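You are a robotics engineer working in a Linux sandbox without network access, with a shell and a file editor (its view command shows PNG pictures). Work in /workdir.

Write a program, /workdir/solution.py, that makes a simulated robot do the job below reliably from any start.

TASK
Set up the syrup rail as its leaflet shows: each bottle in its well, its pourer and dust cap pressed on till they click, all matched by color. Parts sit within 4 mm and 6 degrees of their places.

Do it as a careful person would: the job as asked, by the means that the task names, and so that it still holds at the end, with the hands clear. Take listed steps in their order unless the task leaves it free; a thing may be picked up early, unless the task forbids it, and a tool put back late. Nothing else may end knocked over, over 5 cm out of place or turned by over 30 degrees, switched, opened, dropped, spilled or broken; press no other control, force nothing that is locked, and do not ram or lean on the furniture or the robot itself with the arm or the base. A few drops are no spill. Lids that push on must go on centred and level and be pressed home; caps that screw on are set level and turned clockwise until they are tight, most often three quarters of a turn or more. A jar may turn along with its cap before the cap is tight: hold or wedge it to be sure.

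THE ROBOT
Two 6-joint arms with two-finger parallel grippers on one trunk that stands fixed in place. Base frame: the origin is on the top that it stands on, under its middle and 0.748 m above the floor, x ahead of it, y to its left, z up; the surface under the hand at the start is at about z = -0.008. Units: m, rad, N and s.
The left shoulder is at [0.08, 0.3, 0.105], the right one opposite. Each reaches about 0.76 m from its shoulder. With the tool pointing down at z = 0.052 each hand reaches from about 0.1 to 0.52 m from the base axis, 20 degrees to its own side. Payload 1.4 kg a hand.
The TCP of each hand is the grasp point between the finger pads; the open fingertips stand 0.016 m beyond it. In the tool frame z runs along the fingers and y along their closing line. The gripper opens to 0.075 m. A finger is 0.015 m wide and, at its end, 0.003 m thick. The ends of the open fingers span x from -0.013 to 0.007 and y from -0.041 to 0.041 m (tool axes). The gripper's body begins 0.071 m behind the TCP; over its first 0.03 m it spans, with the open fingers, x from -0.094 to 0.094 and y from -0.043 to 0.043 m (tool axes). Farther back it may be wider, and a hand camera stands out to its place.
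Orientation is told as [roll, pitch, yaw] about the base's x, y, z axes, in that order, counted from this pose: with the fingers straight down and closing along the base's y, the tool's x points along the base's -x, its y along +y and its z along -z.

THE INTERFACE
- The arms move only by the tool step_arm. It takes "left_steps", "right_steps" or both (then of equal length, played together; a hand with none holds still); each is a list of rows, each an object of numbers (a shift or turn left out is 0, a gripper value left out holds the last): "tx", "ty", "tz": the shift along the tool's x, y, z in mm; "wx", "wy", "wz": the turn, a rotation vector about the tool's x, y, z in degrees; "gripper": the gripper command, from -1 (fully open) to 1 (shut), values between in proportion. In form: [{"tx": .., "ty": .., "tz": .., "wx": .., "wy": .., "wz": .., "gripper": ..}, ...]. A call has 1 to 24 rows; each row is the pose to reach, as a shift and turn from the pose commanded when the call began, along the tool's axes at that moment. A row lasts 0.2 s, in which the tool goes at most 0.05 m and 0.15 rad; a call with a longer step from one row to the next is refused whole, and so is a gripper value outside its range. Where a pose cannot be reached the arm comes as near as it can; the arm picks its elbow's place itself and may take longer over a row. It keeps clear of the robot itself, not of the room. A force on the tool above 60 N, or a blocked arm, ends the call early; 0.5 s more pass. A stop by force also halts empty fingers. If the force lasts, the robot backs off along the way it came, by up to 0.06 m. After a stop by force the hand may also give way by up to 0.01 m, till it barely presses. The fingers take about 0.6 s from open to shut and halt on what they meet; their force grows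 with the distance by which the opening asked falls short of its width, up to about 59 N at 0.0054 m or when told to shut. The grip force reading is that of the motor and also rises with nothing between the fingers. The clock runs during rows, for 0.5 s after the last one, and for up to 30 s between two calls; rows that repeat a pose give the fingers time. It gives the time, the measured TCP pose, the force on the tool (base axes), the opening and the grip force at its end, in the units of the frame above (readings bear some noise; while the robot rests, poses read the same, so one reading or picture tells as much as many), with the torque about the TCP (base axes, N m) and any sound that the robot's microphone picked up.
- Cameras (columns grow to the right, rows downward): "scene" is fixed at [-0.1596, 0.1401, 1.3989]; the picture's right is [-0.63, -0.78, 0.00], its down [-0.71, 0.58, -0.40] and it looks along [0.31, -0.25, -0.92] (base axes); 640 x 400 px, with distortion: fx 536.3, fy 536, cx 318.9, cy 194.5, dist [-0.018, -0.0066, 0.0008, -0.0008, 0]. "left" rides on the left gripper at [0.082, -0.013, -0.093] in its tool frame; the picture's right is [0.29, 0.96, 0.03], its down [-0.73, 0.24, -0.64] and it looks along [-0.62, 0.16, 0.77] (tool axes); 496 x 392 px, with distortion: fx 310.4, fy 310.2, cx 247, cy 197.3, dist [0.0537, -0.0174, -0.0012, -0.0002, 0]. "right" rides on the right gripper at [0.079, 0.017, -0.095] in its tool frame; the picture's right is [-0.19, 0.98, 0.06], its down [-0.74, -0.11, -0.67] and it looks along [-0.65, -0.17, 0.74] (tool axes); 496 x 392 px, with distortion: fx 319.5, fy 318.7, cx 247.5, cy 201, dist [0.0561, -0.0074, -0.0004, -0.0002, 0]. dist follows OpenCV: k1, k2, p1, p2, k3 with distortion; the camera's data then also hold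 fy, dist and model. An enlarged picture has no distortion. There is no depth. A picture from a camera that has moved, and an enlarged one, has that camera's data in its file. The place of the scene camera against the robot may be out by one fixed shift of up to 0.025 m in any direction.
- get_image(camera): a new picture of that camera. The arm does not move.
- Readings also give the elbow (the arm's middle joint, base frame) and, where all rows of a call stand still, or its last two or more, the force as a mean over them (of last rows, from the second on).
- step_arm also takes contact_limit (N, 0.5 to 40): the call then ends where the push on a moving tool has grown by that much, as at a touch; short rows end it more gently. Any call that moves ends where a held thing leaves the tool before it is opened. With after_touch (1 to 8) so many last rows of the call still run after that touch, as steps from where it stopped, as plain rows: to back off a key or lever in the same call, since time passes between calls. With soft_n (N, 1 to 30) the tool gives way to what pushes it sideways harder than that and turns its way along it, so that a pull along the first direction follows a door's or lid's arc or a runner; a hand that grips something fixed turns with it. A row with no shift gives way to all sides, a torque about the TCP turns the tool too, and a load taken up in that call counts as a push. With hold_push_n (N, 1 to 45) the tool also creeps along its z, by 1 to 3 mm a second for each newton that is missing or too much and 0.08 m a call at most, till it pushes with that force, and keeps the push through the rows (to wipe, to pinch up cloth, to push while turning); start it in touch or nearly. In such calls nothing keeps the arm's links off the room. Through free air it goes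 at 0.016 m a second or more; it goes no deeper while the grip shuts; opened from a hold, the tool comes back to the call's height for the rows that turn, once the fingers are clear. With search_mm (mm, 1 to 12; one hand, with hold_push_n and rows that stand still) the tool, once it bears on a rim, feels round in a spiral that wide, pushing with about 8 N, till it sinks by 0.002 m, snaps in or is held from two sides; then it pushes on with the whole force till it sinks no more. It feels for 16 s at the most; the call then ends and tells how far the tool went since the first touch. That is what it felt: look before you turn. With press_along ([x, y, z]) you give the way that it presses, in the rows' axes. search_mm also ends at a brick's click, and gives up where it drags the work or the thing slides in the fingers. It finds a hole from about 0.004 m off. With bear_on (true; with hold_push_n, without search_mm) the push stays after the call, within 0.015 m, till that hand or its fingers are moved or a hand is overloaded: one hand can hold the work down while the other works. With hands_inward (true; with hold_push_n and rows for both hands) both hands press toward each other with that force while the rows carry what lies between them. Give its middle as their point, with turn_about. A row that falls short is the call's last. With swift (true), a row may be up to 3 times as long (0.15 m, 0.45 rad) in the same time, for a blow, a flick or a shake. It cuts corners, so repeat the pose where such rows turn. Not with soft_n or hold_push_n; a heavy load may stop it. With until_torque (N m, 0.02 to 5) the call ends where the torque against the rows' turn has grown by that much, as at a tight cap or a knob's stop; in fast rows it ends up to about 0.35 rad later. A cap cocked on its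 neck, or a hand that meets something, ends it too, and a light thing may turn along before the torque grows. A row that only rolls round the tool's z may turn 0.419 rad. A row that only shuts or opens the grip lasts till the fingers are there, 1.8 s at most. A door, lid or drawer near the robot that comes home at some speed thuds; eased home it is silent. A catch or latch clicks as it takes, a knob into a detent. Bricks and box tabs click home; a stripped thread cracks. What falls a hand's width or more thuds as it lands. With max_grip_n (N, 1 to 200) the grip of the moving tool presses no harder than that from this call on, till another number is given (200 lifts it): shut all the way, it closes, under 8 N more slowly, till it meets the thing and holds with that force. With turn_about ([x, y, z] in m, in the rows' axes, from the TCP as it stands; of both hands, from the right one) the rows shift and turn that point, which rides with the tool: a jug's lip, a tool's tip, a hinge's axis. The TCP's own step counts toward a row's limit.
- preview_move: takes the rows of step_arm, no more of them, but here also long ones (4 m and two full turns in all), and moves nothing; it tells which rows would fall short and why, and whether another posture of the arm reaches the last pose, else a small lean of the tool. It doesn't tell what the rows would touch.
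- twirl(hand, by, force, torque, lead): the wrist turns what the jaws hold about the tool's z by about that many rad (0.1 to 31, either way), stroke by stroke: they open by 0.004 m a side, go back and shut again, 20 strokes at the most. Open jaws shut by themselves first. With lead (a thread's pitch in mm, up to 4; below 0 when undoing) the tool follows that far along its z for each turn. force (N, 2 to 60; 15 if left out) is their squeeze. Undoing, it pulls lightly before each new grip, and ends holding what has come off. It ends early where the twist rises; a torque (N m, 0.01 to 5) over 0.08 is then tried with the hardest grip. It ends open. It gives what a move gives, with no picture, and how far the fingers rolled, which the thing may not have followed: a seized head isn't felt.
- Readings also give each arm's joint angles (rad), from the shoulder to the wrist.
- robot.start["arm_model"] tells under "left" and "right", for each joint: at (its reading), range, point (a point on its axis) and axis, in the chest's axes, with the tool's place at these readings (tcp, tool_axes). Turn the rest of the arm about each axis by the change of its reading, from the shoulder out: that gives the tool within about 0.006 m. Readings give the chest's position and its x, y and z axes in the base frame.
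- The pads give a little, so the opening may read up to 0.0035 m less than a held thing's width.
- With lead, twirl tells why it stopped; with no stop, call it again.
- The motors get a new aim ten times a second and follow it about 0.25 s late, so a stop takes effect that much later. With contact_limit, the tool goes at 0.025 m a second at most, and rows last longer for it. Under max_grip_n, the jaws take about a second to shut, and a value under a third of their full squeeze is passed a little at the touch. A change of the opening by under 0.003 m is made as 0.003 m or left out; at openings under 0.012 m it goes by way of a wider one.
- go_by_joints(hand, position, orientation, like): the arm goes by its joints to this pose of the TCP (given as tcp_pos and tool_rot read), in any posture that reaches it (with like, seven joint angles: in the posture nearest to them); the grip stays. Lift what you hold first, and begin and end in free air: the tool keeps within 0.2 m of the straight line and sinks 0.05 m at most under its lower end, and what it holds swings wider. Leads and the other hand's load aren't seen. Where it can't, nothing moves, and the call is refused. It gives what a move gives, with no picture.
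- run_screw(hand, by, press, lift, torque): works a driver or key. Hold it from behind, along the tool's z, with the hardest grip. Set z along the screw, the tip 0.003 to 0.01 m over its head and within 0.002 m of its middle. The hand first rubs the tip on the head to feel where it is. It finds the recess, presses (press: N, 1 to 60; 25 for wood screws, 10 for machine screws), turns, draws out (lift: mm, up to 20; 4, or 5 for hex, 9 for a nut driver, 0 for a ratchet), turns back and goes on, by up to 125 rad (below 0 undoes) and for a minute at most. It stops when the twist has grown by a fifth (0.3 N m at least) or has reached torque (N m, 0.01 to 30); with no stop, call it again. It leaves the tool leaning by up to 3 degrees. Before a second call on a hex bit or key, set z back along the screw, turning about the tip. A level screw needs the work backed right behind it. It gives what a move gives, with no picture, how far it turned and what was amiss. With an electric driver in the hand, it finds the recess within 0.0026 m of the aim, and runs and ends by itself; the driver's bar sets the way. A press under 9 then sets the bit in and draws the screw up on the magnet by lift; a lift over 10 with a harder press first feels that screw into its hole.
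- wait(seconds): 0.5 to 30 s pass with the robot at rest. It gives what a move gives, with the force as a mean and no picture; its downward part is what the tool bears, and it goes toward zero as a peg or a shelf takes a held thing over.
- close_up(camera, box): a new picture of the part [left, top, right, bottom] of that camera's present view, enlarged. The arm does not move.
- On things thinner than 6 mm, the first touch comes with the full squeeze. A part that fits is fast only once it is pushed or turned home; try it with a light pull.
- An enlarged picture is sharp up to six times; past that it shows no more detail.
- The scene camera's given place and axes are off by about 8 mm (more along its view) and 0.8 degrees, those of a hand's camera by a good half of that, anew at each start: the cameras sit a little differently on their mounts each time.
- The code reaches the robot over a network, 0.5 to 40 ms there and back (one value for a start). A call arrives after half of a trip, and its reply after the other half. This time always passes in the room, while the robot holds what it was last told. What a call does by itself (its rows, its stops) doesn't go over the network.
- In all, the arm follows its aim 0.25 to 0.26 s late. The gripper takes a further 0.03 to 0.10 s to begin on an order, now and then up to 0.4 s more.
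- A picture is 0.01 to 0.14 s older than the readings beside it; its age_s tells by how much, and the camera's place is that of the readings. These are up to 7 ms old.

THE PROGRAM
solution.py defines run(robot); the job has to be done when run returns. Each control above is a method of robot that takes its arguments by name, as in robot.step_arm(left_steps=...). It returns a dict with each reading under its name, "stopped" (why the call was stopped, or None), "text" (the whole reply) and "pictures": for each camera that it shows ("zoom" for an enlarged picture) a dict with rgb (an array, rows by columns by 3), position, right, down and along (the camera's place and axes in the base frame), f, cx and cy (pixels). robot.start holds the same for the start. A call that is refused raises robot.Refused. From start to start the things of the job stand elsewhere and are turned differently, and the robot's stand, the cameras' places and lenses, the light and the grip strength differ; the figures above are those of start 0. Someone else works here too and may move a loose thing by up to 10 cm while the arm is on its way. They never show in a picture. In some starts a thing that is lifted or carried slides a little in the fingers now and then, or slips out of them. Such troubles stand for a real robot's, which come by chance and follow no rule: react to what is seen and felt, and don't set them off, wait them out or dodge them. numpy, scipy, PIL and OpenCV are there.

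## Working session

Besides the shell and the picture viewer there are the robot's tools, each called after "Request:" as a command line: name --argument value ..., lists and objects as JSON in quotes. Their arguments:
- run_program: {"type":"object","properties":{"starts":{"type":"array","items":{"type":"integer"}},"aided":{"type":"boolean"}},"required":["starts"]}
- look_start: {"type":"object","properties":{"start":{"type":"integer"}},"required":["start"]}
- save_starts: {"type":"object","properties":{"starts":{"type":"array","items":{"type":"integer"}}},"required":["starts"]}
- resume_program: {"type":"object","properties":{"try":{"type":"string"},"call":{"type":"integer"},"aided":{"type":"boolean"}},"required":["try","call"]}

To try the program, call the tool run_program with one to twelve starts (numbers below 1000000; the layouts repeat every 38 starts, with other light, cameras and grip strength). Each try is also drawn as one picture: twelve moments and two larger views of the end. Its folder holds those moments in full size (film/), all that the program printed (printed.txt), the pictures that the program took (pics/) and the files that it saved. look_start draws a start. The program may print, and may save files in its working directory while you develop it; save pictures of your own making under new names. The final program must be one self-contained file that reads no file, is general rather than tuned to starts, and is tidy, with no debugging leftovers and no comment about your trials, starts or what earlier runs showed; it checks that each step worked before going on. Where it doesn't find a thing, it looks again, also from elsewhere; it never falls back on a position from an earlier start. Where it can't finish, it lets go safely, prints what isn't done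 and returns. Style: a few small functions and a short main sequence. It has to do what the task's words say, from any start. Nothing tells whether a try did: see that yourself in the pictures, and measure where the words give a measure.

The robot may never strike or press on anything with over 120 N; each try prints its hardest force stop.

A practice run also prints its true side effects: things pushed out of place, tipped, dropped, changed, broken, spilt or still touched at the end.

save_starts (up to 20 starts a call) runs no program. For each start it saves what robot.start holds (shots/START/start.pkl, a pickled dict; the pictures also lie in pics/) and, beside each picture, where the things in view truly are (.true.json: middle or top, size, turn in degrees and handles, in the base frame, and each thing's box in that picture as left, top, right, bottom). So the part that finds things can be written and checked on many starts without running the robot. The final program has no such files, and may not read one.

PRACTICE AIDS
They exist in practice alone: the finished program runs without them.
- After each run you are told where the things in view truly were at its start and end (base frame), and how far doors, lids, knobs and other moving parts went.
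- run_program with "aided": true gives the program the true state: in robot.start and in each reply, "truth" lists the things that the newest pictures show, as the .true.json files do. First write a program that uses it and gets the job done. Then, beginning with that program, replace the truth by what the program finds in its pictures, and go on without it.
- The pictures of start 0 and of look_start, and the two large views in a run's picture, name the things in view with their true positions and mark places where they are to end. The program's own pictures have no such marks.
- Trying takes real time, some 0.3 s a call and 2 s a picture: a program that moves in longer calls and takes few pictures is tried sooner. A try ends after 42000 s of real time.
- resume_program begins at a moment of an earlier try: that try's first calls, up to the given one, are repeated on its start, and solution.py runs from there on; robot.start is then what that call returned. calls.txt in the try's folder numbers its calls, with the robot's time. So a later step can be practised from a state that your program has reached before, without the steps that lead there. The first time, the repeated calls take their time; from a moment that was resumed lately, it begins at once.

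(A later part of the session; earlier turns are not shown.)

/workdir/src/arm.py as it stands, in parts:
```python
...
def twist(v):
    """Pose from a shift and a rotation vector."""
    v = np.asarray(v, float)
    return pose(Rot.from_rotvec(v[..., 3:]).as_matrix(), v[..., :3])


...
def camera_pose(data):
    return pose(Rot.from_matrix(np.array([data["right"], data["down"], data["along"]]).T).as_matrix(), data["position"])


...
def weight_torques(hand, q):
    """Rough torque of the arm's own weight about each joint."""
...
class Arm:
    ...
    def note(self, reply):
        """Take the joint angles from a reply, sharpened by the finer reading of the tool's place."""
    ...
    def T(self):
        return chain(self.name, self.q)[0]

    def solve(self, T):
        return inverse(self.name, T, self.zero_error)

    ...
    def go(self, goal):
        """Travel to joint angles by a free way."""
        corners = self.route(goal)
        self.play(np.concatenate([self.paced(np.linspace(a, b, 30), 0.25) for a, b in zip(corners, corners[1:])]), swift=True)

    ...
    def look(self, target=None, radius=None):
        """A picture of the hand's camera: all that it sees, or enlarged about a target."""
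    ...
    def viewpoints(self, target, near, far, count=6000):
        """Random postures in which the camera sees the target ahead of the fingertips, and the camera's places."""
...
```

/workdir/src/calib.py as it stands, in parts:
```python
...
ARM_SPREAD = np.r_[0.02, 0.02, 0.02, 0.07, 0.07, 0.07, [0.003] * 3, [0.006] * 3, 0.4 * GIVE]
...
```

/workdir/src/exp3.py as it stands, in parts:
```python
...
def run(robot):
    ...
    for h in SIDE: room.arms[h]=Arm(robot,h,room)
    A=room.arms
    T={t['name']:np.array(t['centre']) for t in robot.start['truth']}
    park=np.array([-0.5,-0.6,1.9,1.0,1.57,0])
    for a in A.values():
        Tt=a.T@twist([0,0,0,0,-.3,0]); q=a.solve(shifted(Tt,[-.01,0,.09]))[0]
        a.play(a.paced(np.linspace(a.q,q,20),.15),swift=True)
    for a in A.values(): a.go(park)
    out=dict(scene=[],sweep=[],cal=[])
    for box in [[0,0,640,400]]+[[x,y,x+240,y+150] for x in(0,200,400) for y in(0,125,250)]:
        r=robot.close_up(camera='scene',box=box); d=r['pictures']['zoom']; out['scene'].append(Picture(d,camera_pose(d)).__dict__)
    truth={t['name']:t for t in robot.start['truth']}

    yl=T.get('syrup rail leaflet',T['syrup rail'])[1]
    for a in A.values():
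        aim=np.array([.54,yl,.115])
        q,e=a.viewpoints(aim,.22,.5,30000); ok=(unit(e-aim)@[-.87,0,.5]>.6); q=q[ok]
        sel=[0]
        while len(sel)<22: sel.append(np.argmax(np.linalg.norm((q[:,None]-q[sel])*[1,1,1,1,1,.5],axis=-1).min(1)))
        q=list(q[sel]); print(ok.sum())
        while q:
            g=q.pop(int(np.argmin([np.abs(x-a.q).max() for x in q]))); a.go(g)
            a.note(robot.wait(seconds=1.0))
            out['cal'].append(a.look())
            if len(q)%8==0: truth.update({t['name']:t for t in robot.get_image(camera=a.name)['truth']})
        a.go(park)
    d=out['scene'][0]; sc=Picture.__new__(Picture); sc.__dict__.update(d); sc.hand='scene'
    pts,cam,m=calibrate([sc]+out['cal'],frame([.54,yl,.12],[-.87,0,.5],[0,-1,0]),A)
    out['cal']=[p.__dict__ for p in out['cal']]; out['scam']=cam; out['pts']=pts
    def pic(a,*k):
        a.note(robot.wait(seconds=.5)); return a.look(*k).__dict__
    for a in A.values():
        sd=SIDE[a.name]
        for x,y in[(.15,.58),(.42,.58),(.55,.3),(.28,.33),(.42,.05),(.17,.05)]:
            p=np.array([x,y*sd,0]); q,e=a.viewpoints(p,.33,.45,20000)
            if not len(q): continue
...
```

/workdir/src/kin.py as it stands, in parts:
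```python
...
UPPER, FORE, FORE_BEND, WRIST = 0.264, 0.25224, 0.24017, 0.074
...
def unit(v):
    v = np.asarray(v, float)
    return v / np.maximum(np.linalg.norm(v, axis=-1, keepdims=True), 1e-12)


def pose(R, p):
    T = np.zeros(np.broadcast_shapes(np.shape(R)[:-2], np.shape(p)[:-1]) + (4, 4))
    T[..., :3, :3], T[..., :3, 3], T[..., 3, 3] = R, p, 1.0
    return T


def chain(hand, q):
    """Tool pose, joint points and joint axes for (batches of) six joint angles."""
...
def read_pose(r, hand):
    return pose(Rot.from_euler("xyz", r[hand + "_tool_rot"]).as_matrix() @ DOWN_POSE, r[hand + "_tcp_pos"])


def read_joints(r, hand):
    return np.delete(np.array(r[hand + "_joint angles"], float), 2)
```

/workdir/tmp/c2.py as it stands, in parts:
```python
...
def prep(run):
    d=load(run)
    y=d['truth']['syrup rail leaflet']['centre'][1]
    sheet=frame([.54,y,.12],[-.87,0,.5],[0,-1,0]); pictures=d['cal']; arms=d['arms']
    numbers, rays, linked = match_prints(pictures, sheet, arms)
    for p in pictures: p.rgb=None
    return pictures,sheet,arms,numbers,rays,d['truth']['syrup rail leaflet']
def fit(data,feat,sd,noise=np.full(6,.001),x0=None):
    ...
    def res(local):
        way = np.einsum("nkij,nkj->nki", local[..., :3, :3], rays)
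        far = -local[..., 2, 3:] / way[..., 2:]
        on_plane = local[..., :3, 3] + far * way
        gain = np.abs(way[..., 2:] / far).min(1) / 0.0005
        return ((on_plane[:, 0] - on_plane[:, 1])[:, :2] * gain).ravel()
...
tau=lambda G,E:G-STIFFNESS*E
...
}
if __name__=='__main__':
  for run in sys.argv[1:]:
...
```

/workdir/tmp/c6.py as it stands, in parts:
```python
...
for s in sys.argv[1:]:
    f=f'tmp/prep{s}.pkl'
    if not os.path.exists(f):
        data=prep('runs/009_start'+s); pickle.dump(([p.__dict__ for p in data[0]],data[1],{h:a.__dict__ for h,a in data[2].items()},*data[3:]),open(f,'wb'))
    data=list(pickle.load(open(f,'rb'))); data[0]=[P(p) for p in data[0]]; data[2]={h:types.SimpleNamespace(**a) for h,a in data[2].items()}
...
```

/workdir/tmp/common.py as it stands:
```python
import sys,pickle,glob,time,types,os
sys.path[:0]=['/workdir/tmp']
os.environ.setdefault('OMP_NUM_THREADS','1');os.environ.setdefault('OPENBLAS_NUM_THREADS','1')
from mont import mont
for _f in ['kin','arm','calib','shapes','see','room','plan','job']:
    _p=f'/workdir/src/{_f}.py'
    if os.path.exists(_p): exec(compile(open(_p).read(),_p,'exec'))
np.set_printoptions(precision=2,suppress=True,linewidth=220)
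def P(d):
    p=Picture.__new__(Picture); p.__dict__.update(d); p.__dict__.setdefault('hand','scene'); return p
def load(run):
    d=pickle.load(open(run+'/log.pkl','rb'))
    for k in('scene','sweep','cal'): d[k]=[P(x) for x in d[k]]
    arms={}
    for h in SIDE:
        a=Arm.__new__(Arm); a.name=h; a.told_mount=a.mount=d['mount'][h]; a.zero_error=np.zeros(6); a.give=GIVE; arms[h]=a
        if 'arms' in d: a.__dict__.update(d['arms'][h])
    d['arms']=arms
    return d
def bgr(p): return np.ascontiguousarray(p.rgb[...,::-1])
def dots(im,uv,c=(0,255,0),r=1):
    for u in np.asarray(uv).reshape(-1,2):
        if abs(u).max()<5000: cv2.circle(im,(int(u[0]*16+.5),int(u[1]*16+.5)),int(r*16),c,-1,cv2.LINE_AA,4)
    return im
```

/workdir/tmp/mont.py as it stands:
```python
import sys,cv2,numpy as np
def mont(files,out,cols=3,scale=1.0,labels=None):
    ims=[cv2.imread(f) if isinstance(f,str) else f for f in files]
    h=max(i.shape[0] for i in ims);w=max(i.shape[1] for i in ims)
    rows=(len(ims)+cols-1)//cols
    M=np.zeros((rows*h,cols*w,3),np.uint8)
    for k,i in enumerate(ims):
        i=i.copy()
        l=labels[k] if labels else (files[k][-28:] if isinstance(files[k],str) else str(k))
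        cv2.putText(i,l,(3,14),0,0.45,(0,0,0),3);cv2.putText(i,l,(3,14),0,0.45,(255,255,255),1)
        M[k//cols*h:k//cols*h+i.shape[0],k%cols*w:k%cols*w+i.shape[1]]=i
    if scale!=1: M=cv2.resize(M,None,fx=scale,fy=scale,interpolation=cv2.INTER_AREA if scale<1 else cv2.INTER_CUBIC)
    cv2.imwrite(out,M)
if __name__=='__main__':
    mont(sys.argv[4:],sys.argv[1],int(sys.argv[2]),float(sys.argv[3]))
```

```bash
cd /workdir && cat tmp/c3.py tmp/c4.py; cat > tmp/c7.py <<'E'
from c2 import *
def get(s):
    f=f'tmp/prep{s}.pkl'
    if not os.path.exists(f):
        data=prep('runs/009_start'+s); pickle.dump(([p.__dict__ for p in data[0]],data[1],{h:a.__dict__ for h,a in data[2].items()},*data[3:]),open(f,'wb'))
    data=list(pickle.load(open(f,'rb'))); data[0]=[P(p) for p in data[0]]; data[2]={h:types.SimpleNamespace(**a) for h,a in data[2].items()}
    return data
def gen(name,q,g):
    q0=np.array([0,0,np.pi/2+FORE_BEND,np.pi/2-FORE_BEND,np.pi/2,0]); T0,P,A=chain(name,q0); T=np.eye(4)
    for j in range(6):
        S=pose(np.eye(3),P[j]); T=T@S@twist(g[j])@twist(np.c_[np.zeros((len(q),3)),(q[:,j,None]-q0[j])*A[j]])@np.linalg.inv(S)
    return T@T0
base=lambda G,E,Q:[tau(G,E)*big,tau(G,E)*sm,np.tanh(tau(G,E)/.2)]
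def fit(data,feat=base,sd=[.002,.01,.004],isd=np.zeros(6),gsd=None,noise=np.full(6,.001)):
    pictures,sheet,arms,numbers,rays0,tr=data
    own = {name: [i for i, p in enumerate(pictures) if p.hand == name] for name in arms}
    which=np.array([p.hand=='right' for p in pictures]).astype(int)[numbers]
    Q=np.array([p.reading for p in pictures]); E=np.array([p.command-p.reading for p in pictures]); G=np.array([weight_torques(p.hand,p.reading) for p in pictures])
    F=np.array(feat(G,E,Q)); m=len(F); A=np.r_[ARM_SPREAD[:12],sd,[] if gsd is None else np.ravel(gsd)+1e-9]; na=len(A); n0=2*na+15
    spread = np.r_[A,A,np.tile(isd,2)+1e-9, 0.1, 0.3, 0.3, np.tile(noise, len(pictures))]
    def cams(x):
        cameras=np.zeros((len(pictures),4,4))
        for (name, arm), y in zip(arms.items(), x[:2*na].reshape(2, na)):
            q=(Q+y[:6]+np.tensordot(y[12:12+m],F,1)+x[n0:].reshape(-1,6))[own[name]]
            cameras[own[name]] = (chain(name, q)[0] if gsd is None else gen(name,q,y[-36:].reshape(6,6))) @ arm.told_mount @ twist(y[6:12])
        plane = sheet @ twist([0, 0, *x[n0-3:n0], 0])
        return np.linalg.inv(plane) @ cameras,plane
    uv=rays0[...,:2]/rays0[...,2:]
    def R(k):
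        k=k.reshape(2,6)[which]; r2=(uv**2).sum(-1,keepdims=True)
        u=(uv+k[...,1:3])*(1+k[...,:1]+k[...,3:4]*r2+k[...,4:5]*[1,-1]+k[...,5:]*r2**2)
        return unit(np.concatenate([u,np.ones_like(r2)],-1))
    def res(local,rays):
        way = np.einsum("nkij,nkj->nki", local[..., :3, :3], rays)
        far = -local[..., 2, 3:] / way[..., 2:]
        on_plane = local[..., :3, 3] + far * way
        gain = np.abs(way[..., 2:] / far).min(1) / 0.0005
        return ((on_plane[:, 0] - on_plane[:, 1])[:, :2] * gain).ravel()
    x = np.zeros(len(spread)); N=len(pictures); I=slice(n0-15,n0-3)
    for count, tol in [(n0, t) for t in (300, 100, 30, 10, 10, 5)] + [(len(x), t) for t in (10,5,3,2,2)]:
        k0=(x*spread)[I]; rays=R(k0)
        C,plane=cams(x*spread); L=C[numbers]; miss=res(L,rays); Jc=np.zeros((len(miss),N*6+12))
        for k in(0,1):
            for j in range(6):
                L2=L.copy(); L2[:,k]=L[:,k]@twist(np.eye(6)[j]*1e-6); Jc[np.arange(len(miss)),np.repeat(numbers[:,k],2)*6+j]=(res(L2,rays)-miss)*1e6
        for j in range(12): Jc[:,N*6+j]=(res(L,R(k0+np.eye(12)[j]*1e-6))-miss)*1e6
        Ci=np.linalg.inv(C); D=np.array([Ci@cams((x+s)*spread)[0] for s in 1e-3*np.eye(len(x))[:count]])
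        B=np.stack([D[...,0,3],D[...,1,3],D[...,2,3],D[...,2,1],D[...,0,2],D[...,1,0]],-1).reshape(count,-1)*1e3
        B=np.c_[B,np.diag(spread)[:count,I]]
        W=Jc.T/(1+(miss/tol)**2); H=B@(W@Jc)@B.T+np.eye(count)
        x[:count]-=np.linalg.solve(H,B@(W@miss)+x[:count])
    C,plane=cams(x*spread); miss=res(C[numbers],R((x*spread)[I]))
    cost=(4*np.log1p((miss/2)**2)).sum()+x@x+np.linalg.slogdet(H)[1]
    y=x*spread; n=plane[:3,2]
    return cost,y[:2*na].reshape(2,na),y[n0:].reshape(-1,6),np.degrees([np.arctan2(n[0],-n[1]),np.arcsin(n[2])])-[tr['yaw'],0],y[I].reshape(2,6)
if __name__=='__main__':
  for s in sys.argv[1:]:
    data=get(s)
    for nm,isd in dict(none=[0]*6,all=[.02]*6).items():
        c,y,n,yl,k=fit(data,isd=np.array(isd)); print(s,nm,'%.0f'%c,n.std(0)*1e3,abs(n).max().round(4),yl,k.ravel()*1e3 if nm!='none' else '')
E
(python3 tmp/c7.py 3 6 7 9 12 > tmp/o1.txt 2>&1 & python3 tmp/c7.py 16 17 19 23 27 > tmp/o2.txt 2>&1; wait); cat tmp/o1.txt tmp/o2.txt
```

```text
from c2 import *
base=lambda G,E,Q:[tau(G,E)*big,tau(G,E)*sm,np.tanh(tau(G,E)/.2)]
for run in sys.argv[1:]:
    data=prep(run); print(run)
    for k,(f,sd) in {'b':(base,[.002,.01,.004]),'gain':(lambda G,E,Q:base(G,E,Q)+[(Q-Q.mean(0))*e for e in np.eye(6)],[.002,.01,.004]+[.01]*6),
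       'sin1':(lambda G,E,Q:base(G,E,Q)+[f(Q)*e for f in(np.sin,np.cos) for e in np.eye(6)],[.002,.01,.004]+[.01]*12),
       'sin2':(lambda G,E,Q:base(G,E,Q)+[f(2*Q)*e for f in(np.sin,np.cos) for e in np.eye(6)],[.002,.01,.004]+[.005]*12),
       }.items():
        c,y,n,yl=fit(data,f,sd); print('%-14s %.0f'%(k,c),n.std(0)*1e3,abs(n).max().round(4),yl); print(y[:,12:]*1e3)
        if k=='b' and '16' in run:
            for a,p in zip(n,data[0]): print(p.hand[0],(a*1e3).round(0),p.reading.round(1))
from c2 import *
base=lambda G,E,Q:[tau(G,E)*big,tau(G,E)*sm,np.tanh(tau(G,E)/.2)]
for run in sys.argv[1:]:
    data=list(prep(run)); print(run); r0=data[4].copy(); num=data[3]
    print(np.bincount(num.ravel())//30)
    for h in(0,1):
      for f in(.995,1,1.005):
        r=r0.copy(); r[...,2]*=np.where(num//16==h,f,1); data[4]=unit(r)
        c,y,n,yl=fit(data,base,[.002,.01,.004]); print(h,f,'%.0f'%c,n.std(0)*1e3,abs(n).max().round(4),yl,y[:,12:].ravel()*1e3)
    data[4]=r0
    c,y,n,yl=fit(data,base,[.002,.01,.004],np.full(6,.01)); print('loose %.0f'%c,n.std(0)*1e3,yl,np.abs(n).max(1).round(3)*1e3)
d=load('runs/008_start16'); mont([bgr(d['cal'][i]) for i in(16,23,24,31)],'tmp/a.png',4)
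3 none 11311 [1.74 1.74 1.14 1.19 1.34 2.07] 0.006 [ 1.18 30.53] 
3 all 11198 [1.75 1.61 1.05 1.22 1.28 1.98] 0.0051 [ 1.18 30.52] [-1.78  2.37  0.13 -1.86  0.06  1.87 -2.83  1.3   1.45 -0.7   0.11 -1.87]
6 none 9504 [1.36 1.01 1.21 1.15 1.31 1.26] 0.0048 [-0.05 30.84] 
6 all 9487 [1.35 0.96 1.25 1.08 1.26 1.23] 0.0049 [-0.05 30.87] [-1.74  0.73  0.06 -2.93 -0.16  2.57 -3.36  1.34  0.41 -1.32 -0.21 -0.67]
7 none 15916 [2.61 3.76 1.77 3.55 2.22 2.72] 0.0149 [-0.98 30.6 ] 
7 all 15393 [2.64 3.42 1.55 3.2  1.98 2.49] 0.0132 [-1.11 30.59] [-9.11  1.22 -1.41 -2.59 -0.25 -1.64  4.09  1.04  8.76 -1.25  1.37  0.85]
9 none 13373 [1.45 2.58 0.94 2.87 1.03 1.56] 0.0159 [-0.66 30.81] 
9 all 13336 [1.44 2.55 0.93 2.84 1.03 1.52] 0.0157 [-0.64 30.78] [-1.38  1.43  0.71 -1.09 -0.14  1.12 -0.91  1.22  1.64  0.3   0.14 -1.07]
12 none 8961 [1.42 0.82 0.86 0.7  0.65 1.17] 0.0039 [ 0.08 30.76] 
12 all 8942 [1.4  0.77 0.81 0.61 0.63 1.12] 0.0042 [ 0.11 30.78] [-1.36  1.63 -0.12  3.05 -0.03 -2.7  -0.47  1.24 -0.19  0.03 -0.   -0.26]
16 none 11422 [2.2  1.64 1.25 2.15 1.41 1.92] 0.012 [ 1.87 31.25] 
16 all 11432 [2.23 1.68 1.2  2.22 1.34 1.92] 0.0123 [ 1.87 31.25] [-2.13  1.23  1.46 -1.32  0.16  0.96 -2.8   0.83 -0.59 -1.81 -0.12  1.13]
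17 none 9034 [0.96 0.86 0.66 1.11 0.9  0.78] 0.0054 [ 0.15 30.87] 
17 all 9051 [0.94 0.83 0.68 1.06 0.87 0.76] 0.0052 [ 0.17 30.88] [-2.01  1.11 -0.65 -0.07 -0.06  0.51 -3.11  1.22 -2.93  1.69 -0.2  -2.04]
19 none 12899 [1.52 1.38 1.21 1.31 1.26 1.41] 0.0056 [-1.56 31.13] 
19 all 12896 [1.49 1.29 1.2  1.29 1.14 1.33] 0.0054 [-1.58 31.12] [-2.32  1.27  0.72 -1.35  0.25  1.93 -0.64  0.79  0.6  -1.56  0.08  3.15]
23 none 8893 [1.31 0.72 0.9  1.12 0.8  0.99] 0.0045 [-1.46 31.01] 
23 all 8879 [1.25 0.71 0.86 1.1  0.79 0.96] 0.0042 [-1.45 31.04] [-2.81  1.09  0.03  0.25 -0.04 -0.84 -2.81  1.3   0.86 -0.43  0.17 -1.83]
27 none 10300 [1.83 1.69 1.19 2.22 1.53 2.38] 0.0077 [-0.92 31.08] 
27 all 10316 [1.85 1.7  1.12 2.19 1.49 2.37] 0.0071 [-0.94 31.09] [-4.29  0.69  0.97 -4.61 -0.03  2.16 -0.7   0.02  2.61 -1.72  0.34  1.29]
```

```bash
cd /workdir && cat > tmp/c8.py <<'E'
from c7 import *
for s in sys.argv[1:]:
    data=get(s)
    c,y,n,yl,k=fit(data,noise=np.full(6,.002)); print(s,y[:,12:]*1e3)
    for i,(a,p) in enumerate(zip(n,data[0])):
        M=data[2][p.hand].told_mount; T0=chain(p.hand,p.reading)[0]@M; T1=chain(p.hand,p.reading+a)[0]@M
        dp=(T1-T0)[:3,3]*1e3; dr=Rot.from_matrix(T1[:3,:3]@T0[:3,:3].T).as_rotvec()*1e3
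        if np.linalg.norm(dp)>float(os.environ.get('TH',0)): print('%2d'%i,p.hand[0],'dp',dp.round(1),'dr',dr.round(0),'n',(a*1e3).round(0),'q',p.reading.round(1),'E',((p.command-p.reading)*1e3).round(0),'G',weight_torques(p.hand,p.reading).round(1)[1:])
E
python3 tmp/c8.py 7; TH=2 python3 tmp/c8.py 9 16 27
```

```text
7 [[ 0.73  5.39  2.01]
 [ 1.44 11.91  0.07]]
 0 l dp [0.  0.4 0.2] dr [ 1. -1.  2.] n [-1. -1. -0. -0.  1.  1.] q [ 0.   0.2  1.2  1.3  0.6 -0.4] E [ 13.  13. -15.   2. -15.  -2.] G [ 6.7  4.9  0.5  0.4 -0.1]
 1 l dp [0.5 0.1 0. ] dr [-1. -2. -0.] n [-0.  1. -1. -3. -1.  1.] q [-0.2 -0.3  1.9  1.   0.5  0.4] E [ -7. -13.  19. -18. -19.   6.] G [ 2.9  5.1  0.5  0.5 -0.1]
 2 l dp [ 0.5 -0.1  0.1] dr [-0. -2.  2.] n [-0.  1. -1. -2.  1.  1.] q [0.4 0.1 1.2 1.2 1.2 1. ] E [ 10.  18. -26.  19.  11.   7.] G [ 5.5  5.   0.9  0.2 -0.1]
 3 l dp [-0.4  0.1  0.2] dr [ 0.  1. -1.] n [ 0. -0. -0.  1. -1. -0.] q [0.7 0.6 0.7 1.3 1.8 0.9] E [  6.  30. -44.  25.  13.  -9.] G [ 9.1  4.9  0.9 -0.1 -0. ]
 4 l dp [-1.4  0.9  0.5] dr [ 1.  1. -2.] n [ 0. -5.  3.  3. -2. -1.] q [0.6 0.1 1.6 0.4 1.6 0.8] E [ -9. -21.  18. -22. -11.  -8.] G [ 7.2  6.   1.3  0.  -0.1]
 5 l dp [ 0.4 -0.8 -0.4] dr [ 3. -1. -1.] n [-0.  4. -1. -2.  0. -2.] q [ 1.3 -0.4  1.8  1.1  2.3  0.5] E [ 13. -19.  17.  22.  21.  -5.] G [ 2.3  5.2  0.9 -0.3  0. ]
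 6 l dp [-0.6  0.1 -0.7] dr [ 3.  2. -1.] n [ 1.  0.  2.  2. -0.  1.] q [ 1.1  0.4  1.   1.1  2.3 -0.1] E [ -6.  12.   0.  -1. -12. -11.] G [ 8.5  5.2  0.7 -0.3  0.1]
 7 l dp [ 0.8 -0.5  0.2] dr [ 0. -2. -1.] n [ 1.  3. -2. -2.  1. -1.] q [ 0.6 -0.4  1.9  0.7  1.4  0. ] E [ -3. -18.  16. -13.  -6.   8.] G [ 2.4  5.7  1.2  0.1 -0. ]
 8 l dp [-0.1 -0.1  0.6] dr [-0. -4. -1.] n [ 1.  0. -2. -2.  0. -1.] q [ 0.3 -0.9  2.6  0.1  1.1  1.4] E [ -3. -12.  16. -15.  -5.  10.] G [ 0.   6.1  1.4  0.1 -0.1]
 9 l dp [-0.9 -0.2  1.7] dr [ 0. -4.  1.] n [ 0. -5. -3.  1.  0.  3.] q [-0.2 -0.3  2.2  0.6  0.4  1.8] E [ -6.   4. -15.   1. -16.  16.] G [ 2.9  5.5  0.8  0.5 -0.1]
10 l dp [-0.7  1.5  1.4] dr [-1. -3.  2.] n [-3. -5.  1.  2. -1. -2.] q [0.3 0.  1.9 0.4 1.  2. ] E [  9.  10. -13. -28.  19.  14.] G [ 5.8  5.8  1.1  0.3 -0.1]
11 l dp [-1.4  0.6  0.6] dr [ 1. -2. -0.] n [ 1. -6.  2.  3.  1. -2.] q [ 0.6 -0.2  2.2  0.   1.6  1.6] E [  7. -17.  15. -17.   9. -12.] G [ 4.5  6.1  1.5  0.  -0.1]
12 l dp [-0.7  0.6  0.7] dr [-0.  0. -1.] n [ 1. -4.  1.  3. -0.  0.] q [ 1.1 -0.   1.9  0.2  2.4  1.9] E [  8.  18. -19.   4.  18.   5.] G [ 5.7  6.   1.3 -0.2 -0.1]
13 l dp [-0.7 -1.1 -0.1] dr [-1.  1. -4.] n [ 2.  2. -2. -1. -1. -0.] q [0.9 0.1 1.2 1.1 2.  1.9] E [-17.  21. -29.  10. -18.  -9.] G [ 6.2  5.3  1.1 -0.1 -0.1]
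14 l dp [ 1.   0.2 -1.4] dr [2. 3. 2.] n [-3.  1.  2.  1. -3.  1.] q [1.4 0.6 0.7 1.4 2.7 2. ] E [ 1.  4. 16. -9. 20.  4.] G [ 9.4  4.8  0.6 -0.4 -0.1]
15 l dp [ 0.5 -0.1  0.3] dr [ 0. -1.  1.] n [ 0.  2. -3. -1.  1.  2.] q [-0.   0.1  1.3  1.3  0.6  1.9] E [ -4. -33.  44. -36. -22.   8.] G [ 5.9  4.9  0.6  0.5 -0. ]
16 l dp [0.4 0.  0. ] dr [ 2. -1.  0.] n [-1.  1. -1.  0.  1. -1.] q [ 0.8 -0.   1.5  0.9  1.7 -1.5] E [  7. -19.  17. -16.  14. -10.] G [ 5.5  5.6  1.1 -0.1  0.1]
17 l dp [ 1.  -1.7 -0.9] dr [ 2. -0.  1.] n [-2.  6. -1. -4.  1. -0.] q [ 1.2 -0.1  1.5  1.3  2.3 -1.8] E [  2. -12. -16.   5.  18. -14.] G [ 4.1  4.8  0.6 -0.4  0. ]
18 l dp [-0.1 -0.4 -0.4] dr [ 2. -0. -0.] n [ 1.  1.  1. -1.  1. -1.] q [ 1.2  0.1  1.7  0.6  2.5 -1.6] E [ -6.  18.  11. -11.  27.  11.] G [ 6.1  5.6  0.9 -0.4  0.1]
19 l dp [ 0.1 -0.7  0.2] dr [ 1. -1. -1.] n [ 1.  2. -1. -2.  1. -2.] q [ 1.2 -0.6  2.4  0.3  2.4 -1.8] E [  9.   1.  11. -20.   1.  -6.] G [ 1.3  5.9  1.2 -0.2  0.1]
20 l dp [ 0.5  0.9 -0.9] dr [4. 2. 4.] n [-2. -0.  4.  5. -0.  5.] q [ 1.2  0.8  0.8  1.3  2.6 -1.5] E [  0.  27. -30.  23.  26.  16.] G [10.2  4.8  0.3 -0.5  0. ]
21 l dp [-0.4 -1.4 -0.3] dr [ 1.  0. -3.] n [ 3.  1.  0. -0.  1. -0.] q [ 0.7  0.6  0.6  1.4  1.6 -1.5] E [  2. -22. -13.  11.  -4.  12.] G [ 8.9  4.6  0.8 -0.1  0.1]
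22 r dp [ 1.9 -2.   0.2] dr [-4. -4. -6.] n [-7.  3. -5.  0.  2. -4.] q [ 0.1 -0.1  1.8  0.6  0.9  0.1] E [  4.   9. -11. -19. -16.   5.] G [ 4.9  5.7  1.   0.3 -0.1]
23 r dp [ 2.9  0.9 -1.2] dr [-2.  5. -6.] n [-4.  8.  5. -7.  2.  1.] q [ 0.4 -0.7  1.8  1.1  1.5  0.2] E [-18.  -3.  29.   7. -14.  -6.] G [-0.3  4.7  1.2  0.  -0. ]
24 r dp [ 2.   0.1 -1. ] dr [-3.  2. -6.] n [-9.  6.  1. -5. -3. -2.] q [ 1.  -0.6  2.1  0.7  2.   0.1] E [ -1.   6.  16. -22.   5. -14.] G [ 1.5  5.6  1.1 -0.2  0. ]
25 r dp [ 1.8  1.5 -1. ] dr [-3.  1.  0.] n [-4.  4.  5. -8. -3. -4.] q [ 1.  -0.4  1.5  1.4  2.  -0.5] E [-17.  13. -30.  15.   5. -18.] G [ 0.9  4.3  1.  -0.2  0.1]
26 r dp [-1.3 -2.3 -0.4] dr [-5.  4. 10.] n [ 11. -11.   6.  15.  -3.   6.] q [ 1.5 -0.4  1.7  1.4  2.6 -1.4] E [  3.   5.  20. -35.  20. -22.] G [ 1.9  4.7  0.4 -0.5  0.1]
27 r dp [1.1 1.2 0.6] dr [-1. -1.  5.] n [-1.  2. -3. -5. -3. -8.] q [ 1.   0.1  1.8  0.6  2.4 -1.9] E [  1.  16. -21. -16.  -7.  -4.] G [ 6.2  5.5  0.8 -0.4  0. ]
28 r dp [ 1.2 -0.3  1.6] dr [ 2. -5.  2.] n [-4.  1. -4. -3. -3. -5.] q [ 0.5 -0.1  1.8  0.7  1.6 -2. ] E [ -1. -11. -16.   6.  -6.  -2.] G [ 4.7  5.8  1.2 -0.1  0.1]
29 r dp [1.  0.9 0. ] dr [-0. -1. -0.] n [ 4.  2. -1. -5.  2.  5.] q [-0.1  0.1  1.2  1.4  0.8 -1.3] E [ -4.  13. -12.   7. -15.  13.] G [5.3 4.7 0.7 0.3 0. ]
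30 r dp [-0.9  0.4  1.5] dr [-4. -5.  1.] n [ 2. -6. -2.  1.  2.  0.] q [-0.4 -0.8  2.1  1.3  0.8 -1.8] E [ -4.  -1.   6. -23.  -7.  -0.] G [-1.   4.8  0.8  0.3  0.1]
31 r dp [ 1.5 -3.4  2. ] dr [-1. -4. -3.] n [-9. -2. -3.  1. -0. -7.] q [ 0.7  0.4  0.9  1.3  1.8 -1.8] E [ -5.  14. -10.   3.   6. -18.] G [ 8.1  5.   0.8 -0.2  0. ]
32 r dp [-1.9 -2.6 -1.4] dr [16.  1.  5.] n [  4. -19.   1.  10.  -5.  10.] q [ 1.  -1.1  2.5  0.6  2.1 -1.8] E [-13. -21.  25. -23.  -4.  -1.] G [-1.3  5.6  1.4 -0.2  0.1]
33 r dp [ 0.8  1.2 -0.3] dr [-3.  1.  0.] n [ 5.  3. -2. -1.  5.  3.] q [-0.1 -0.   1.3  1.2  0.9  0.4] E [ -2.  13. -18.  11. -14.  17.] G [ 4.8  4.8  0.7  0.3 -0.1]
34 r dp [ 1.  -1.  -0.1] dr [-3. -0. -4.] n [-3.  2. -4.  3.  3. -0.] q [0.3 0.2 0.9 1.4 1.4 1.6] E [  5.  13. -10.  10.   5.  12.] G [ 6.4  4.6  0.8  0.2 -0.1]
35 r dp [ 2.9  1.9 -1.8] dr [-0.  5. -4.] n [-4.  6.  5. -6. -2.  3.] q [ 0.9 -0.3  1.4  1.2  2.   1.8] E [ 13.  -9.  10. -16.  17.  10.] G [ 2.1  4.7  1.2 -0.1 -0.1]
36 r dp [-3.5 -6.2  0.6] dr [-5.  8.  9.] n [  9. -16.   2.  25.  -7.   5.] q [ 1.5 -0.5  2.   1.3  2.6  1.5] E [  9.  -9.  13. -10.  18.  -1.] G [ 1.2  5.   0.6 -0.4 -0. ]
37 r dp [ 0.1  0.6 -0.9] dr [-5. -0.  1.] n [ 2.  4. -2.  0.  3. -1.] q [0.9 0.2 1.3 1.1 2.4 0.7] E [ -6.  33. -47.   4. -10.  -8.] G [ 6.6  5.1  0.7 -0.3  0. ]
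38 r dp [ 1.3  0.9 -0.2] dr [0. 0. 2.] n [ 0.  7. -4. -3. -1. -0.] q [ 0.4 -0.3  2.1  0.3  1.7  1.9] E [-15. -10.  15. -26. -19.   7.] G [ 4.1  6.1  1.4  0.  -0.1]
39 r dp [ 0.5  1.  -0.9] dr [-2. -0.  3.] n [ 3.  3.  0. -3.  1. -1.] q [ 0.  -0.3  1.8  0.8  1.1  1.7] E [ -8. -15.  -5.   8. -18.  -7.] G [ 3.3  5.5  1.1  0.3 -0.1]
40 r dp [1.1 1.6 0.8] dr [5. 3. 1.] n [ 7. -1. -0. -8. -3. 16.] q [-0.4  0.   1.5  1.4  0.5  1.9] E [  4.   1.  -2.  -9. -20.  32.] G [5.2 4.9 0.3 0.6 0. ]
41 r dp [ 0.8 -0.3 -2.3] dr [-11.  -3.  -2.] n [  1.   1.   3.  -1.   6. -12.] q [-0.2 -1.2  2.6  0.5  0.8  1.1] E [  7.  -1.  10. -20.   7.  -9.] G [-1.8  5.5  1.3  0.1 -0.1]
42 r dp [ 2.3 -0.4 -0.6] dr [-4. -2. -7.] n [-3.  6. -3. -3.  5. -4.] q [ 0.1 -0.5  2.5 -0.1  1.1  1.4] E [  2.  15. -20. -28.   3.   9.] G [ 2.3  6.   1.4  0.1 -0.1]
43 r dp [ 0.6 -0.9 -2.3] dr [-6.  1. -2.] n [-3. -1.  5.  1. -0. -1.] q [ 1.3 -0.7  2.5  0.1  2.6  1.3] E [  7. -12.  15.  17.   9. -12.] G [ 1.1  6.   1.3 -0.1 -0.1]
9 [[0.42 1.03 1.63]
 [0.62 1.09 1.84]]
25 r dp [ 3.9  3.9 -0.4] dr [ 1. -3. -2.] n [ -1.  15.   8. -26.   2.  -1.] q [ 0.9 -1.2  2.3  1.   2.4  1.2] E [-28. -15.  16. -27. -10. -10.] G [-2.4  4.9  1.3 -0.2 -0.1]
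29 r dp [-3.3  0.9  1. ] dr [-0. -5.  3.] n [ 2. -6. -4.  5. -2. -0.] q [-0.2 -0.8  1.7  1.3  1.4  1.8] E [ 72.   3. -20.  16.  62.  47.] G [-1.7  4.1  1.3  0.1 -0.1]
39 r dp [ 1.1  1.8 -0.3] dr [0. 1. 5.] n [ 2.  5.  0. -6. -3. -2.] q [ 1.  -0.8  2.2  1.1  2.6 -1.7] E [11.  2.  8. 14. 21. 17.] G [-0.6  5.   0.8 -0.4  0.1]
42 r dp [ 0.9  0.6 -2.3] dr [ 3.  3. -3.] n [-1.  6. -2. -1. -5.  4.] q [ 0.8  0.4  1.4  1.3  2.6 -1.1] E [  4.  28. -26.  16.  22. -10.] G [ 7.5  4.7  0.  -0.6  0.1]
16 [[0.81 6.25 2.35]
 [1.59 4.08 0.47]]
33 r dp [-1.8 -1.6 -0.3] dr [ 4. -2. -2.] n [ -3. -10.  -0.   7.  -1.   2.] q [ 0.7 -1.2  2.5  0.8  2.  -1.5] E [ -3.  -8.  13. -17.   5.   3.] G [-2.   5.3  1.3 -0.2  0.1]
39 r dp [ 0.7 -0.8 -1.7] dr [-3.  1.  2.] n [-1.  6. -2.  1.  2. -7.] q [-0.6  0.1  1.7  1.1  0.5  1.8] E [ -4.  12. -18.  10. -21.  -4.] G [ 6.1  5.   0.3  0.6 -0. ]
40 r dp [-1.1  0.4  2. ] dr [ 1. -4.  1.] n [-3. -2. -5. -0. -4.  5.] q [-0.8 -1.1  2.6  0.5  0.4  1.7] E [ 10. -17.  23. -30.  -3.  20.] G [-1.5  5.5  1.1  0.2 -0.1]
43 r dp [ 2.1 -3.6  0.6] dr [  3.  -4. -13.] n [-11.  13.   3. -24.  -1.   9.] q [-0.8 -1.3  2.3  1.1  0.7 -1.6] E [-55.   6.   5.  28. -57. -58.] G [-2.7  4.7  1.2  0.2  0.1]
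27 [[ 0.55  3.88  2.44]
 [ 0.42 -3.17  3.46]]
21 l dp [-1.6 -0.1  1.4] dr [-2. -1. -4.] n [ 3. -2. -2. -0.  1. -2.] q [1.4 0.5 1.  1.2 2.6 1.9] E [  1.  25. -39.  30.  19.  12.] G [ 8.7  5.1  0.6 -0.4 -0.1]
```

```bash
cd /workdir && ls runs/006_start2 runs/007_start2 runs/005_start5 runs/005_start6; cat src/exp1.py | tail -32; cat tmp/cal1.py | head -20
```

```text
runs/005_start5:
calls.txt
film
film.png
pics
printed.txt
solution.py

runs/005_start6:
calls.txt
film
film.png
pics
printed.txt
solution.py

runs/006_start2:
C.pkl
M.pkl
calls.txt
film
film.png
log.pkl
pics
printed.txt
solution.py

runs/007_start2:
calls.txt
film
film.png
log.pkl
pics
printed.txt
solution.py
            u=np.linspace(0,1,n+1)[:,None]; u=(u+u*u*(3-2*u))/2
            Ts=chain(s.hand,q0+(q1-q0)*u)[0]; D=np.linalg.inv(Ts[:-1])@Ts[1:]
            if np.linalg.norm(D[:,:3,3],axis=1).max()<.045 and Rot.from_matrix(D[:,:3,:3]).magnitude().max()<.14: break
            n+=2
        s.rows(Ts[1:])
PTS=np.array([[0,.04,.016],[0,-.04,.016],[.1,0,-.093],[.09,0,-.07],[-.09,0,-.07]])
def safe(hand,q):
    T=chain(hand,q)[0]; P=np.einsum('...ij,kj->...ki',T[...,:3,:3],PTS)+T[...,None,:3,3]
    return (P[...,2]>np.where(P[...,1]>0.08,0.19,0.09)).all() and ((P[...,0]<0.44)|(P[...,2]>.32)|(P[...,1]<-0.2)).all() and (P[...,0]>0.15).all() and (P[...,0]<0.6).all() and (P[...,1]*SIDE[hand]>-0.15).all() and (abs(P[...,1])<0.45).all()
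def run(robot):
    np.set_printoptions(precision=3,suppress=True,linewidth=200)
    print(os.getcwd(),os.path.exists('/workdir/src'),os.cpu_count())
    A={h:Arm(robot,h) for h in SIDE}
    rng=np.random.default_rng(1)
    T={t['name']:np.array(t['centre']) for t in robot.start['truth']}
    park=np.array([-0.6,-0.2,1.3,1.2,1.57,0])
    for h in SIDE: A[h].goto(chain(h,park*[0,1,1,1,1,1])[0]); A[h].goto(chain(h,park)[0])
    log=[]
    for h,N in(('right',45),):
        a=A[h]; k=0
        while k<N:
            q=rng.uniform([-.3,-1,.5,-.5,.5,-2],[1.3,1.2,2.8,1.5,2.6,2]); Tt=chain(h,q)[0]; C=Tt@a.X
            d=T['syrup rail leaflet']+[-.08,0,-.05]-C[:3,3]; dc=C[:3,:3].T@d
            if dc[2]<0 or abs(dc[0]/dc[2])>.25 or abs(dc[1]/dc[2]+.3)>.12: continue
            if not safe(h,np.linspace(inverse(h,a.cmd)[0],q,20)[4 if k==0 else 0:]) and k>0 or not safe(h,q): continue
            a.goto(Tt); k+=1
            r=robot.wait(seconds=0.5)
            t=time.time(); p=robot.close_up(camera=h,box=[60,0,436,230]); t=time.time()-t
            log.append(dict(hand=h,q=q,r0=a.r,r=r,pic=p['pictures']['zoom']))
            print('%.1fs'%t,q,read_joints(a.r,h)-q,read_joints(r,h)-q,(read_pose(r,h)[:3,3]-Tt[:3,3])*1e3,r[h+'_force'])
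    print(a.r['text']);print(p['text'])
    pickle.dump((robot.start,log),open('log.pkl','wb'))
import sys,pickle; sys.path[:0]=['tmp','src']
from kin import *
start,log=pickle.load(open(sys.argv[1]+'/log.pkl','rb'))
t=[t for t in start['truth'] if 'leaflet' in t['name']][0]
yaw=np.radians(t['yaw']); ex=np.array([np.cos(yaw),np.sin(yaw),0]); back=np.cross(UP,ex)
lean=np.radians(30); ey=-(np.cos(lean)*UP+np.sin(lean)*back)
o=np.array(t['centre'])-back*0.018
def Pm(c):
    K=np.array([[c['f'],0,c['cx']],[0,c['f'],c['cy']],[0,0,1]]);R=np.array([c['right'],c['down'],c['along']]);return K@R,c['position']
sift=cv2.SIFT_create(3000,contrastThreshold=0.02); res=0.0007
F=[]
for l in log:
    KR,p=Pm(l['pic']); H=KR@np.c_[ex*res,ey*res,o-ex*res*400-ey*res*300-p]
    g=cv2.warpPerspective(cv2.cvtColor(l['pic']['rgb'],cv2.COLOR_RGB2GRAY),H,(800,600),flags=cv2.WARP_INVERSE_MAP|cv2.INTER_CUBIC)
    k,d=sift.detectAndCompute(g,None); xy=np.array([a.pt for a in k])
    F.append((xy,d,cv2.perspectiveTransform(xy[None],H)[0],g,H))
bf=cv2.BFMatcher()
def match(i,j):
    m=[a for a,b in bf.knnMatch(F[i][1],F[j][1],k=2) if a.distance<.75*b.distance]
    I=np.array([[a.queryIdx,a.trainIdx] for a in m])
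```

```bash
cd /workdir && cat > tmp/c9.py <<'E'
from common import *
start,log=pickle.load(open('runs/006_start2/log.pkl','rb'))
h='right'
told=np.linalg.inv(chain(h,np.delete(start['arm_model'][h]['at'],2))[0])@camera_pose(start['pictures'][h])
for l in log[:25]:
    q=read_joints(l['r'],h); T=read_pose(l['r'],h); C=camera_pose(l['pic'])
    M=np.linalg.inv(T)@C; D=np.linalg.inv(told)@M
    print(q,'fk',(chain(h,q)[0]-T)[:3,3]*1e3,'mount',D[:3,3]*1e3,Rot.from_matrix(D[:3,:3]).as_rotvec()*1e3,'E',((l['q']-q)*1e3).round(0))
E
python3 tmp/c9.py
```

```text
[ 0.7  -0.22  2.35 -0.21  1.48  1.36] fk [ 0.09 -0.37 -0.42] mount [-0.19 -0.02  0.08] [-1.81  0.2  -0.22] E [  5. -11.  14. -19. -13.   7.]
[ 0.76 -0.66  2.25  0.65  1.62 -0.31] fk [ 0.1  -0.15  0.34] mount [-0.27  0.32  0.39] [-0.38 -1.94 -1.2 ] E [  3.  -7. -15.   9.  12. -12.]
[ 0.18  0.17  1.51  1.11  0.69 -0.53] fk [-0.51  0.18  0.16] mount [-0.11  0.44  0.08] [-0.47 -1.79 -1.82] E [ -4.  14. -16.   6. -19.  -5.]
[ 0.84 -0.07  1.66  1.    1.72 -1.11] fk [ 0.16 -0.05  0.11] mount [-0.18  0.18 -0.02] [ 0.45 -0.52 -0.4 ] E [  5. -15.  12. -18.  11.  -8.]
[0.92 0.01 1.11 1.04 1.6  1.69] fk [-0.53  0.05  0.11] mount [-0.41  0.05  0.  ] [-0.68  0.29 -0.01] E [  5.  11. -16.  15. -13.  12.]
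[ 1.13  0.16  1.67  0.69  2.09 -1.2 ] fk [-0.01  0.59 -0.11] mount [-0.13  0.18  0.18] [ 1.27 -1.2  -1.39] E [  5.  16.  14. -15.  21. -10.]
[0.65 0.28 1.31 0.87 1.16 0.16] fk [-0.08  0.18 -0.57] mount [-0.01  0.3   0.09] [-0.01  0.19 -0.67] E [-10.  23. -30.  20. -21.   4.]
[ 0.49  0.    1.64  0.85  1.09 -0.03] fk [ 0.14 -0.04  0.06] mount [-0.01  0.46  0.34] [-0.19  0.01 -0.45] E [ -3. -14.  11.   2. -17.  -7.]
[-0.03 -0.81  2.34  0.85  0.72 -0.99] fk [0.14 0.13 0.06] mount [-0.19  0.09  0.33] [-1.31 -2.32 -1.4 ] E [ -5. -12.  13.  19. -13.  -5.]
[0.94 0.01 1.46 1.02 1.87 0.19] fk [-0.11 -0.2   0.49] mount [-0.39  0.46  0.34] [ 0.9  -0.96 -0.77] E [  4.  10. -13.  12.  14.   6.]
[-0.1  -0.61  2.4   0.57  0.66 -1.33] fk [-0.01 -0.24 -0.35] mount [-0.46  0.36  0.22] [ 0.5   0.25 -1.74] E [ -8.  -7.  11. -11. -18. -13.]
[0.05 0.14 1.3  1.33 0.58 0.84] fk [ 0.4  -0.41 -0.26] mount [-0.47  0.4   0.13] [-0.15  1.74 -0.32] E [  8.  12. -14.  13. -23.   9.]
[-0.16 -0.44  1.83  1.48  0.76 -1.94] fk [ 0.09 -0.43  0.18] mount [-0.06  0.28 -0.04] [ 0.61 -1.54 -0.85] E [-7. -9. 16. 12. 10. -8.]
[ 1.11 -0.81  2.22  0.65  2.08 -1.43] fk [-0.2   0.14 -0.03] mount [-0.23  0.15  0.18] [ 1.59 -0.03 -1.61] E [  3.  -7.  15. -22.  14.  10.]
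[ 0.05  0.01  1.55  1.44  0.65 -0.44] fk [-0.42 -0.15  0.22] mount [-0.33  0.22 -0.06] [-0.29  0.48 -1.41] E [ -5.  10. -17.   6. -21.  15.]
[ 0.93 -0.05  1.41  1.08  1.83 -1.21] fk [ 0.   -0.48 -0.44] mount [-0.04  0.06  0.2 ] [ 1.26 -1.54 -0.97] E [  7. -14. -11. -22.  12. -10.]
[ 1.06 -0.58  2.45  0.34  1.82 -0.13] fk [ 0.13 -0.46 -0.12] mount [0.03 0.36 0.  ] [ 0.22 -1.9  -2.53] E [  6. -15.  19. -24.  11.  10.]
[ 1.2  -0.22  1.75  0.92  1.98 -0.14] fk [-0.35  0.15 -0.23] mount [-0.1   0.12  0.11] [ 0.29  0.07 -0.38] E [  6.   7. -18.  18.  14.   4.]
[ 0.67 -0.38  2.27  0.36  1.36 -1.08] fk [-0.36  0.44 -0.36] mount [0.12 0.15 0.14] [-0.26 -2.89 -1.88] E [ -6. -15.  15. -18. -12.  -9.]
[ 1.02 -0.47  2.06  0.82  1.65 -0.26] fk [ 0.46 -0.24 -0.02] mount [-0.05  0.16  0.36] [-0.08 -0.97 -1.57] E [ 11.  -9. -22.  19.  15.  11.]
[ 0.5  -0.45  2.19  0.53  1.01 -0.13] fk [-0.42  0.06  0.04] mount [-0.33  0.13  0.19] [ 0.08  0.61 -0.97] E [ -7.  -6.  18. -28. -17.   9.]
[ 1.01 -0.36  2.24  0.33  1.92 -0.76] fk [-0.08 -0.27 -0.02] mount [-0.16  0.1  -0.03] [ 0.53 -1.72 -1.79] E [  9.  12.  15. -29.  20. -13.]
[ 0.86 -0.6   2.68 -0.25  1.86 -1.66] fk [-0.03  0.3  -0.35] mount [-0.01  0.29  0.37] [ 1.44 -1.71 -2.32] E [ -7. -18.  22. -21. -14.  -8.]
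[ 0.16 -0.66  1.59  1.46  1.27 -1.18] fk [ 0.47 -0.26  0.1 ] mount [-0.25  0.04  0.4 ] [-0.19 -3.08 -1.58] E [-16.   3. -18.  23. -23. -10.]
[ 1.12  0.36  1.4   0.8   2.08 -0.49] fk [-0.2   0.22 -0.21] mount [-0.13  0.33  0.13] [-0.04 -1.3  -1.22] E [  6.  14. -10. -23.  18.   8.]
```

```bash
cd /workdir && python3 - <<'E'
s=open('src/exp3.py').read()
i=s.index("    out=dict(scene=[]")
s=s[:i]+'''    out=dict(scene=[],sweep=[],cal=[])
    truth={t['name']:t for t in robot.start['truth']}
    yl=T.get('syrup rail leaflet',T['syrup rail'])[1]
    for a in A.values():
        aim=np.array([.54,yl,.115])
        q,e=a.viewpoints(aim,.22,.5,30000); ok=(unit(e-aim)@[-.87,0,.5]>.6); q=q[ok]
        sel=[0]
        while len(sel)<(40 if a.name=='right' else 16): sel.append(np.argmax(np.linalg.norm((q[:,None]-q[sel])*[1,1,1,1,1,.5],axis=-1).min(1)))
        q=list(q[sel]); print(ok.sum())
        while q:
            g=q.pop(int(np.argmin([np.abs(x-a.q).max() for x in q]))); a.go(g); r0=a.reply
            a.note(robot.wait(seconds=1.0)); r1=a.reply
            p=a.look(); p.r0=r0; p.r1=r1; p.r2=robot.wait(seconds=.5); p.goal=g
            out['cal'].append(p.__dict__)
            if len(q)%8==0: truth.update({t['name']:t for t in robot.get_image(camera=a.name)['truth']}); print(truth['syrup rail leaflet'])
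        a.go(park)
    out.update(truth=truth,start=robot.start,mount={h:a.told_mount for h,a in A.items()})
    pickle.dump(out,open('log.pkl','wb'))
    print(time.time()-t0,time.process_time(),' '*3000)
'''
open('src/exp4.py','w').write(s)
E
cat src/kin.py src/arm.py src/calib.py src/exp4.py > solution.py
```

```text
(no output)
```

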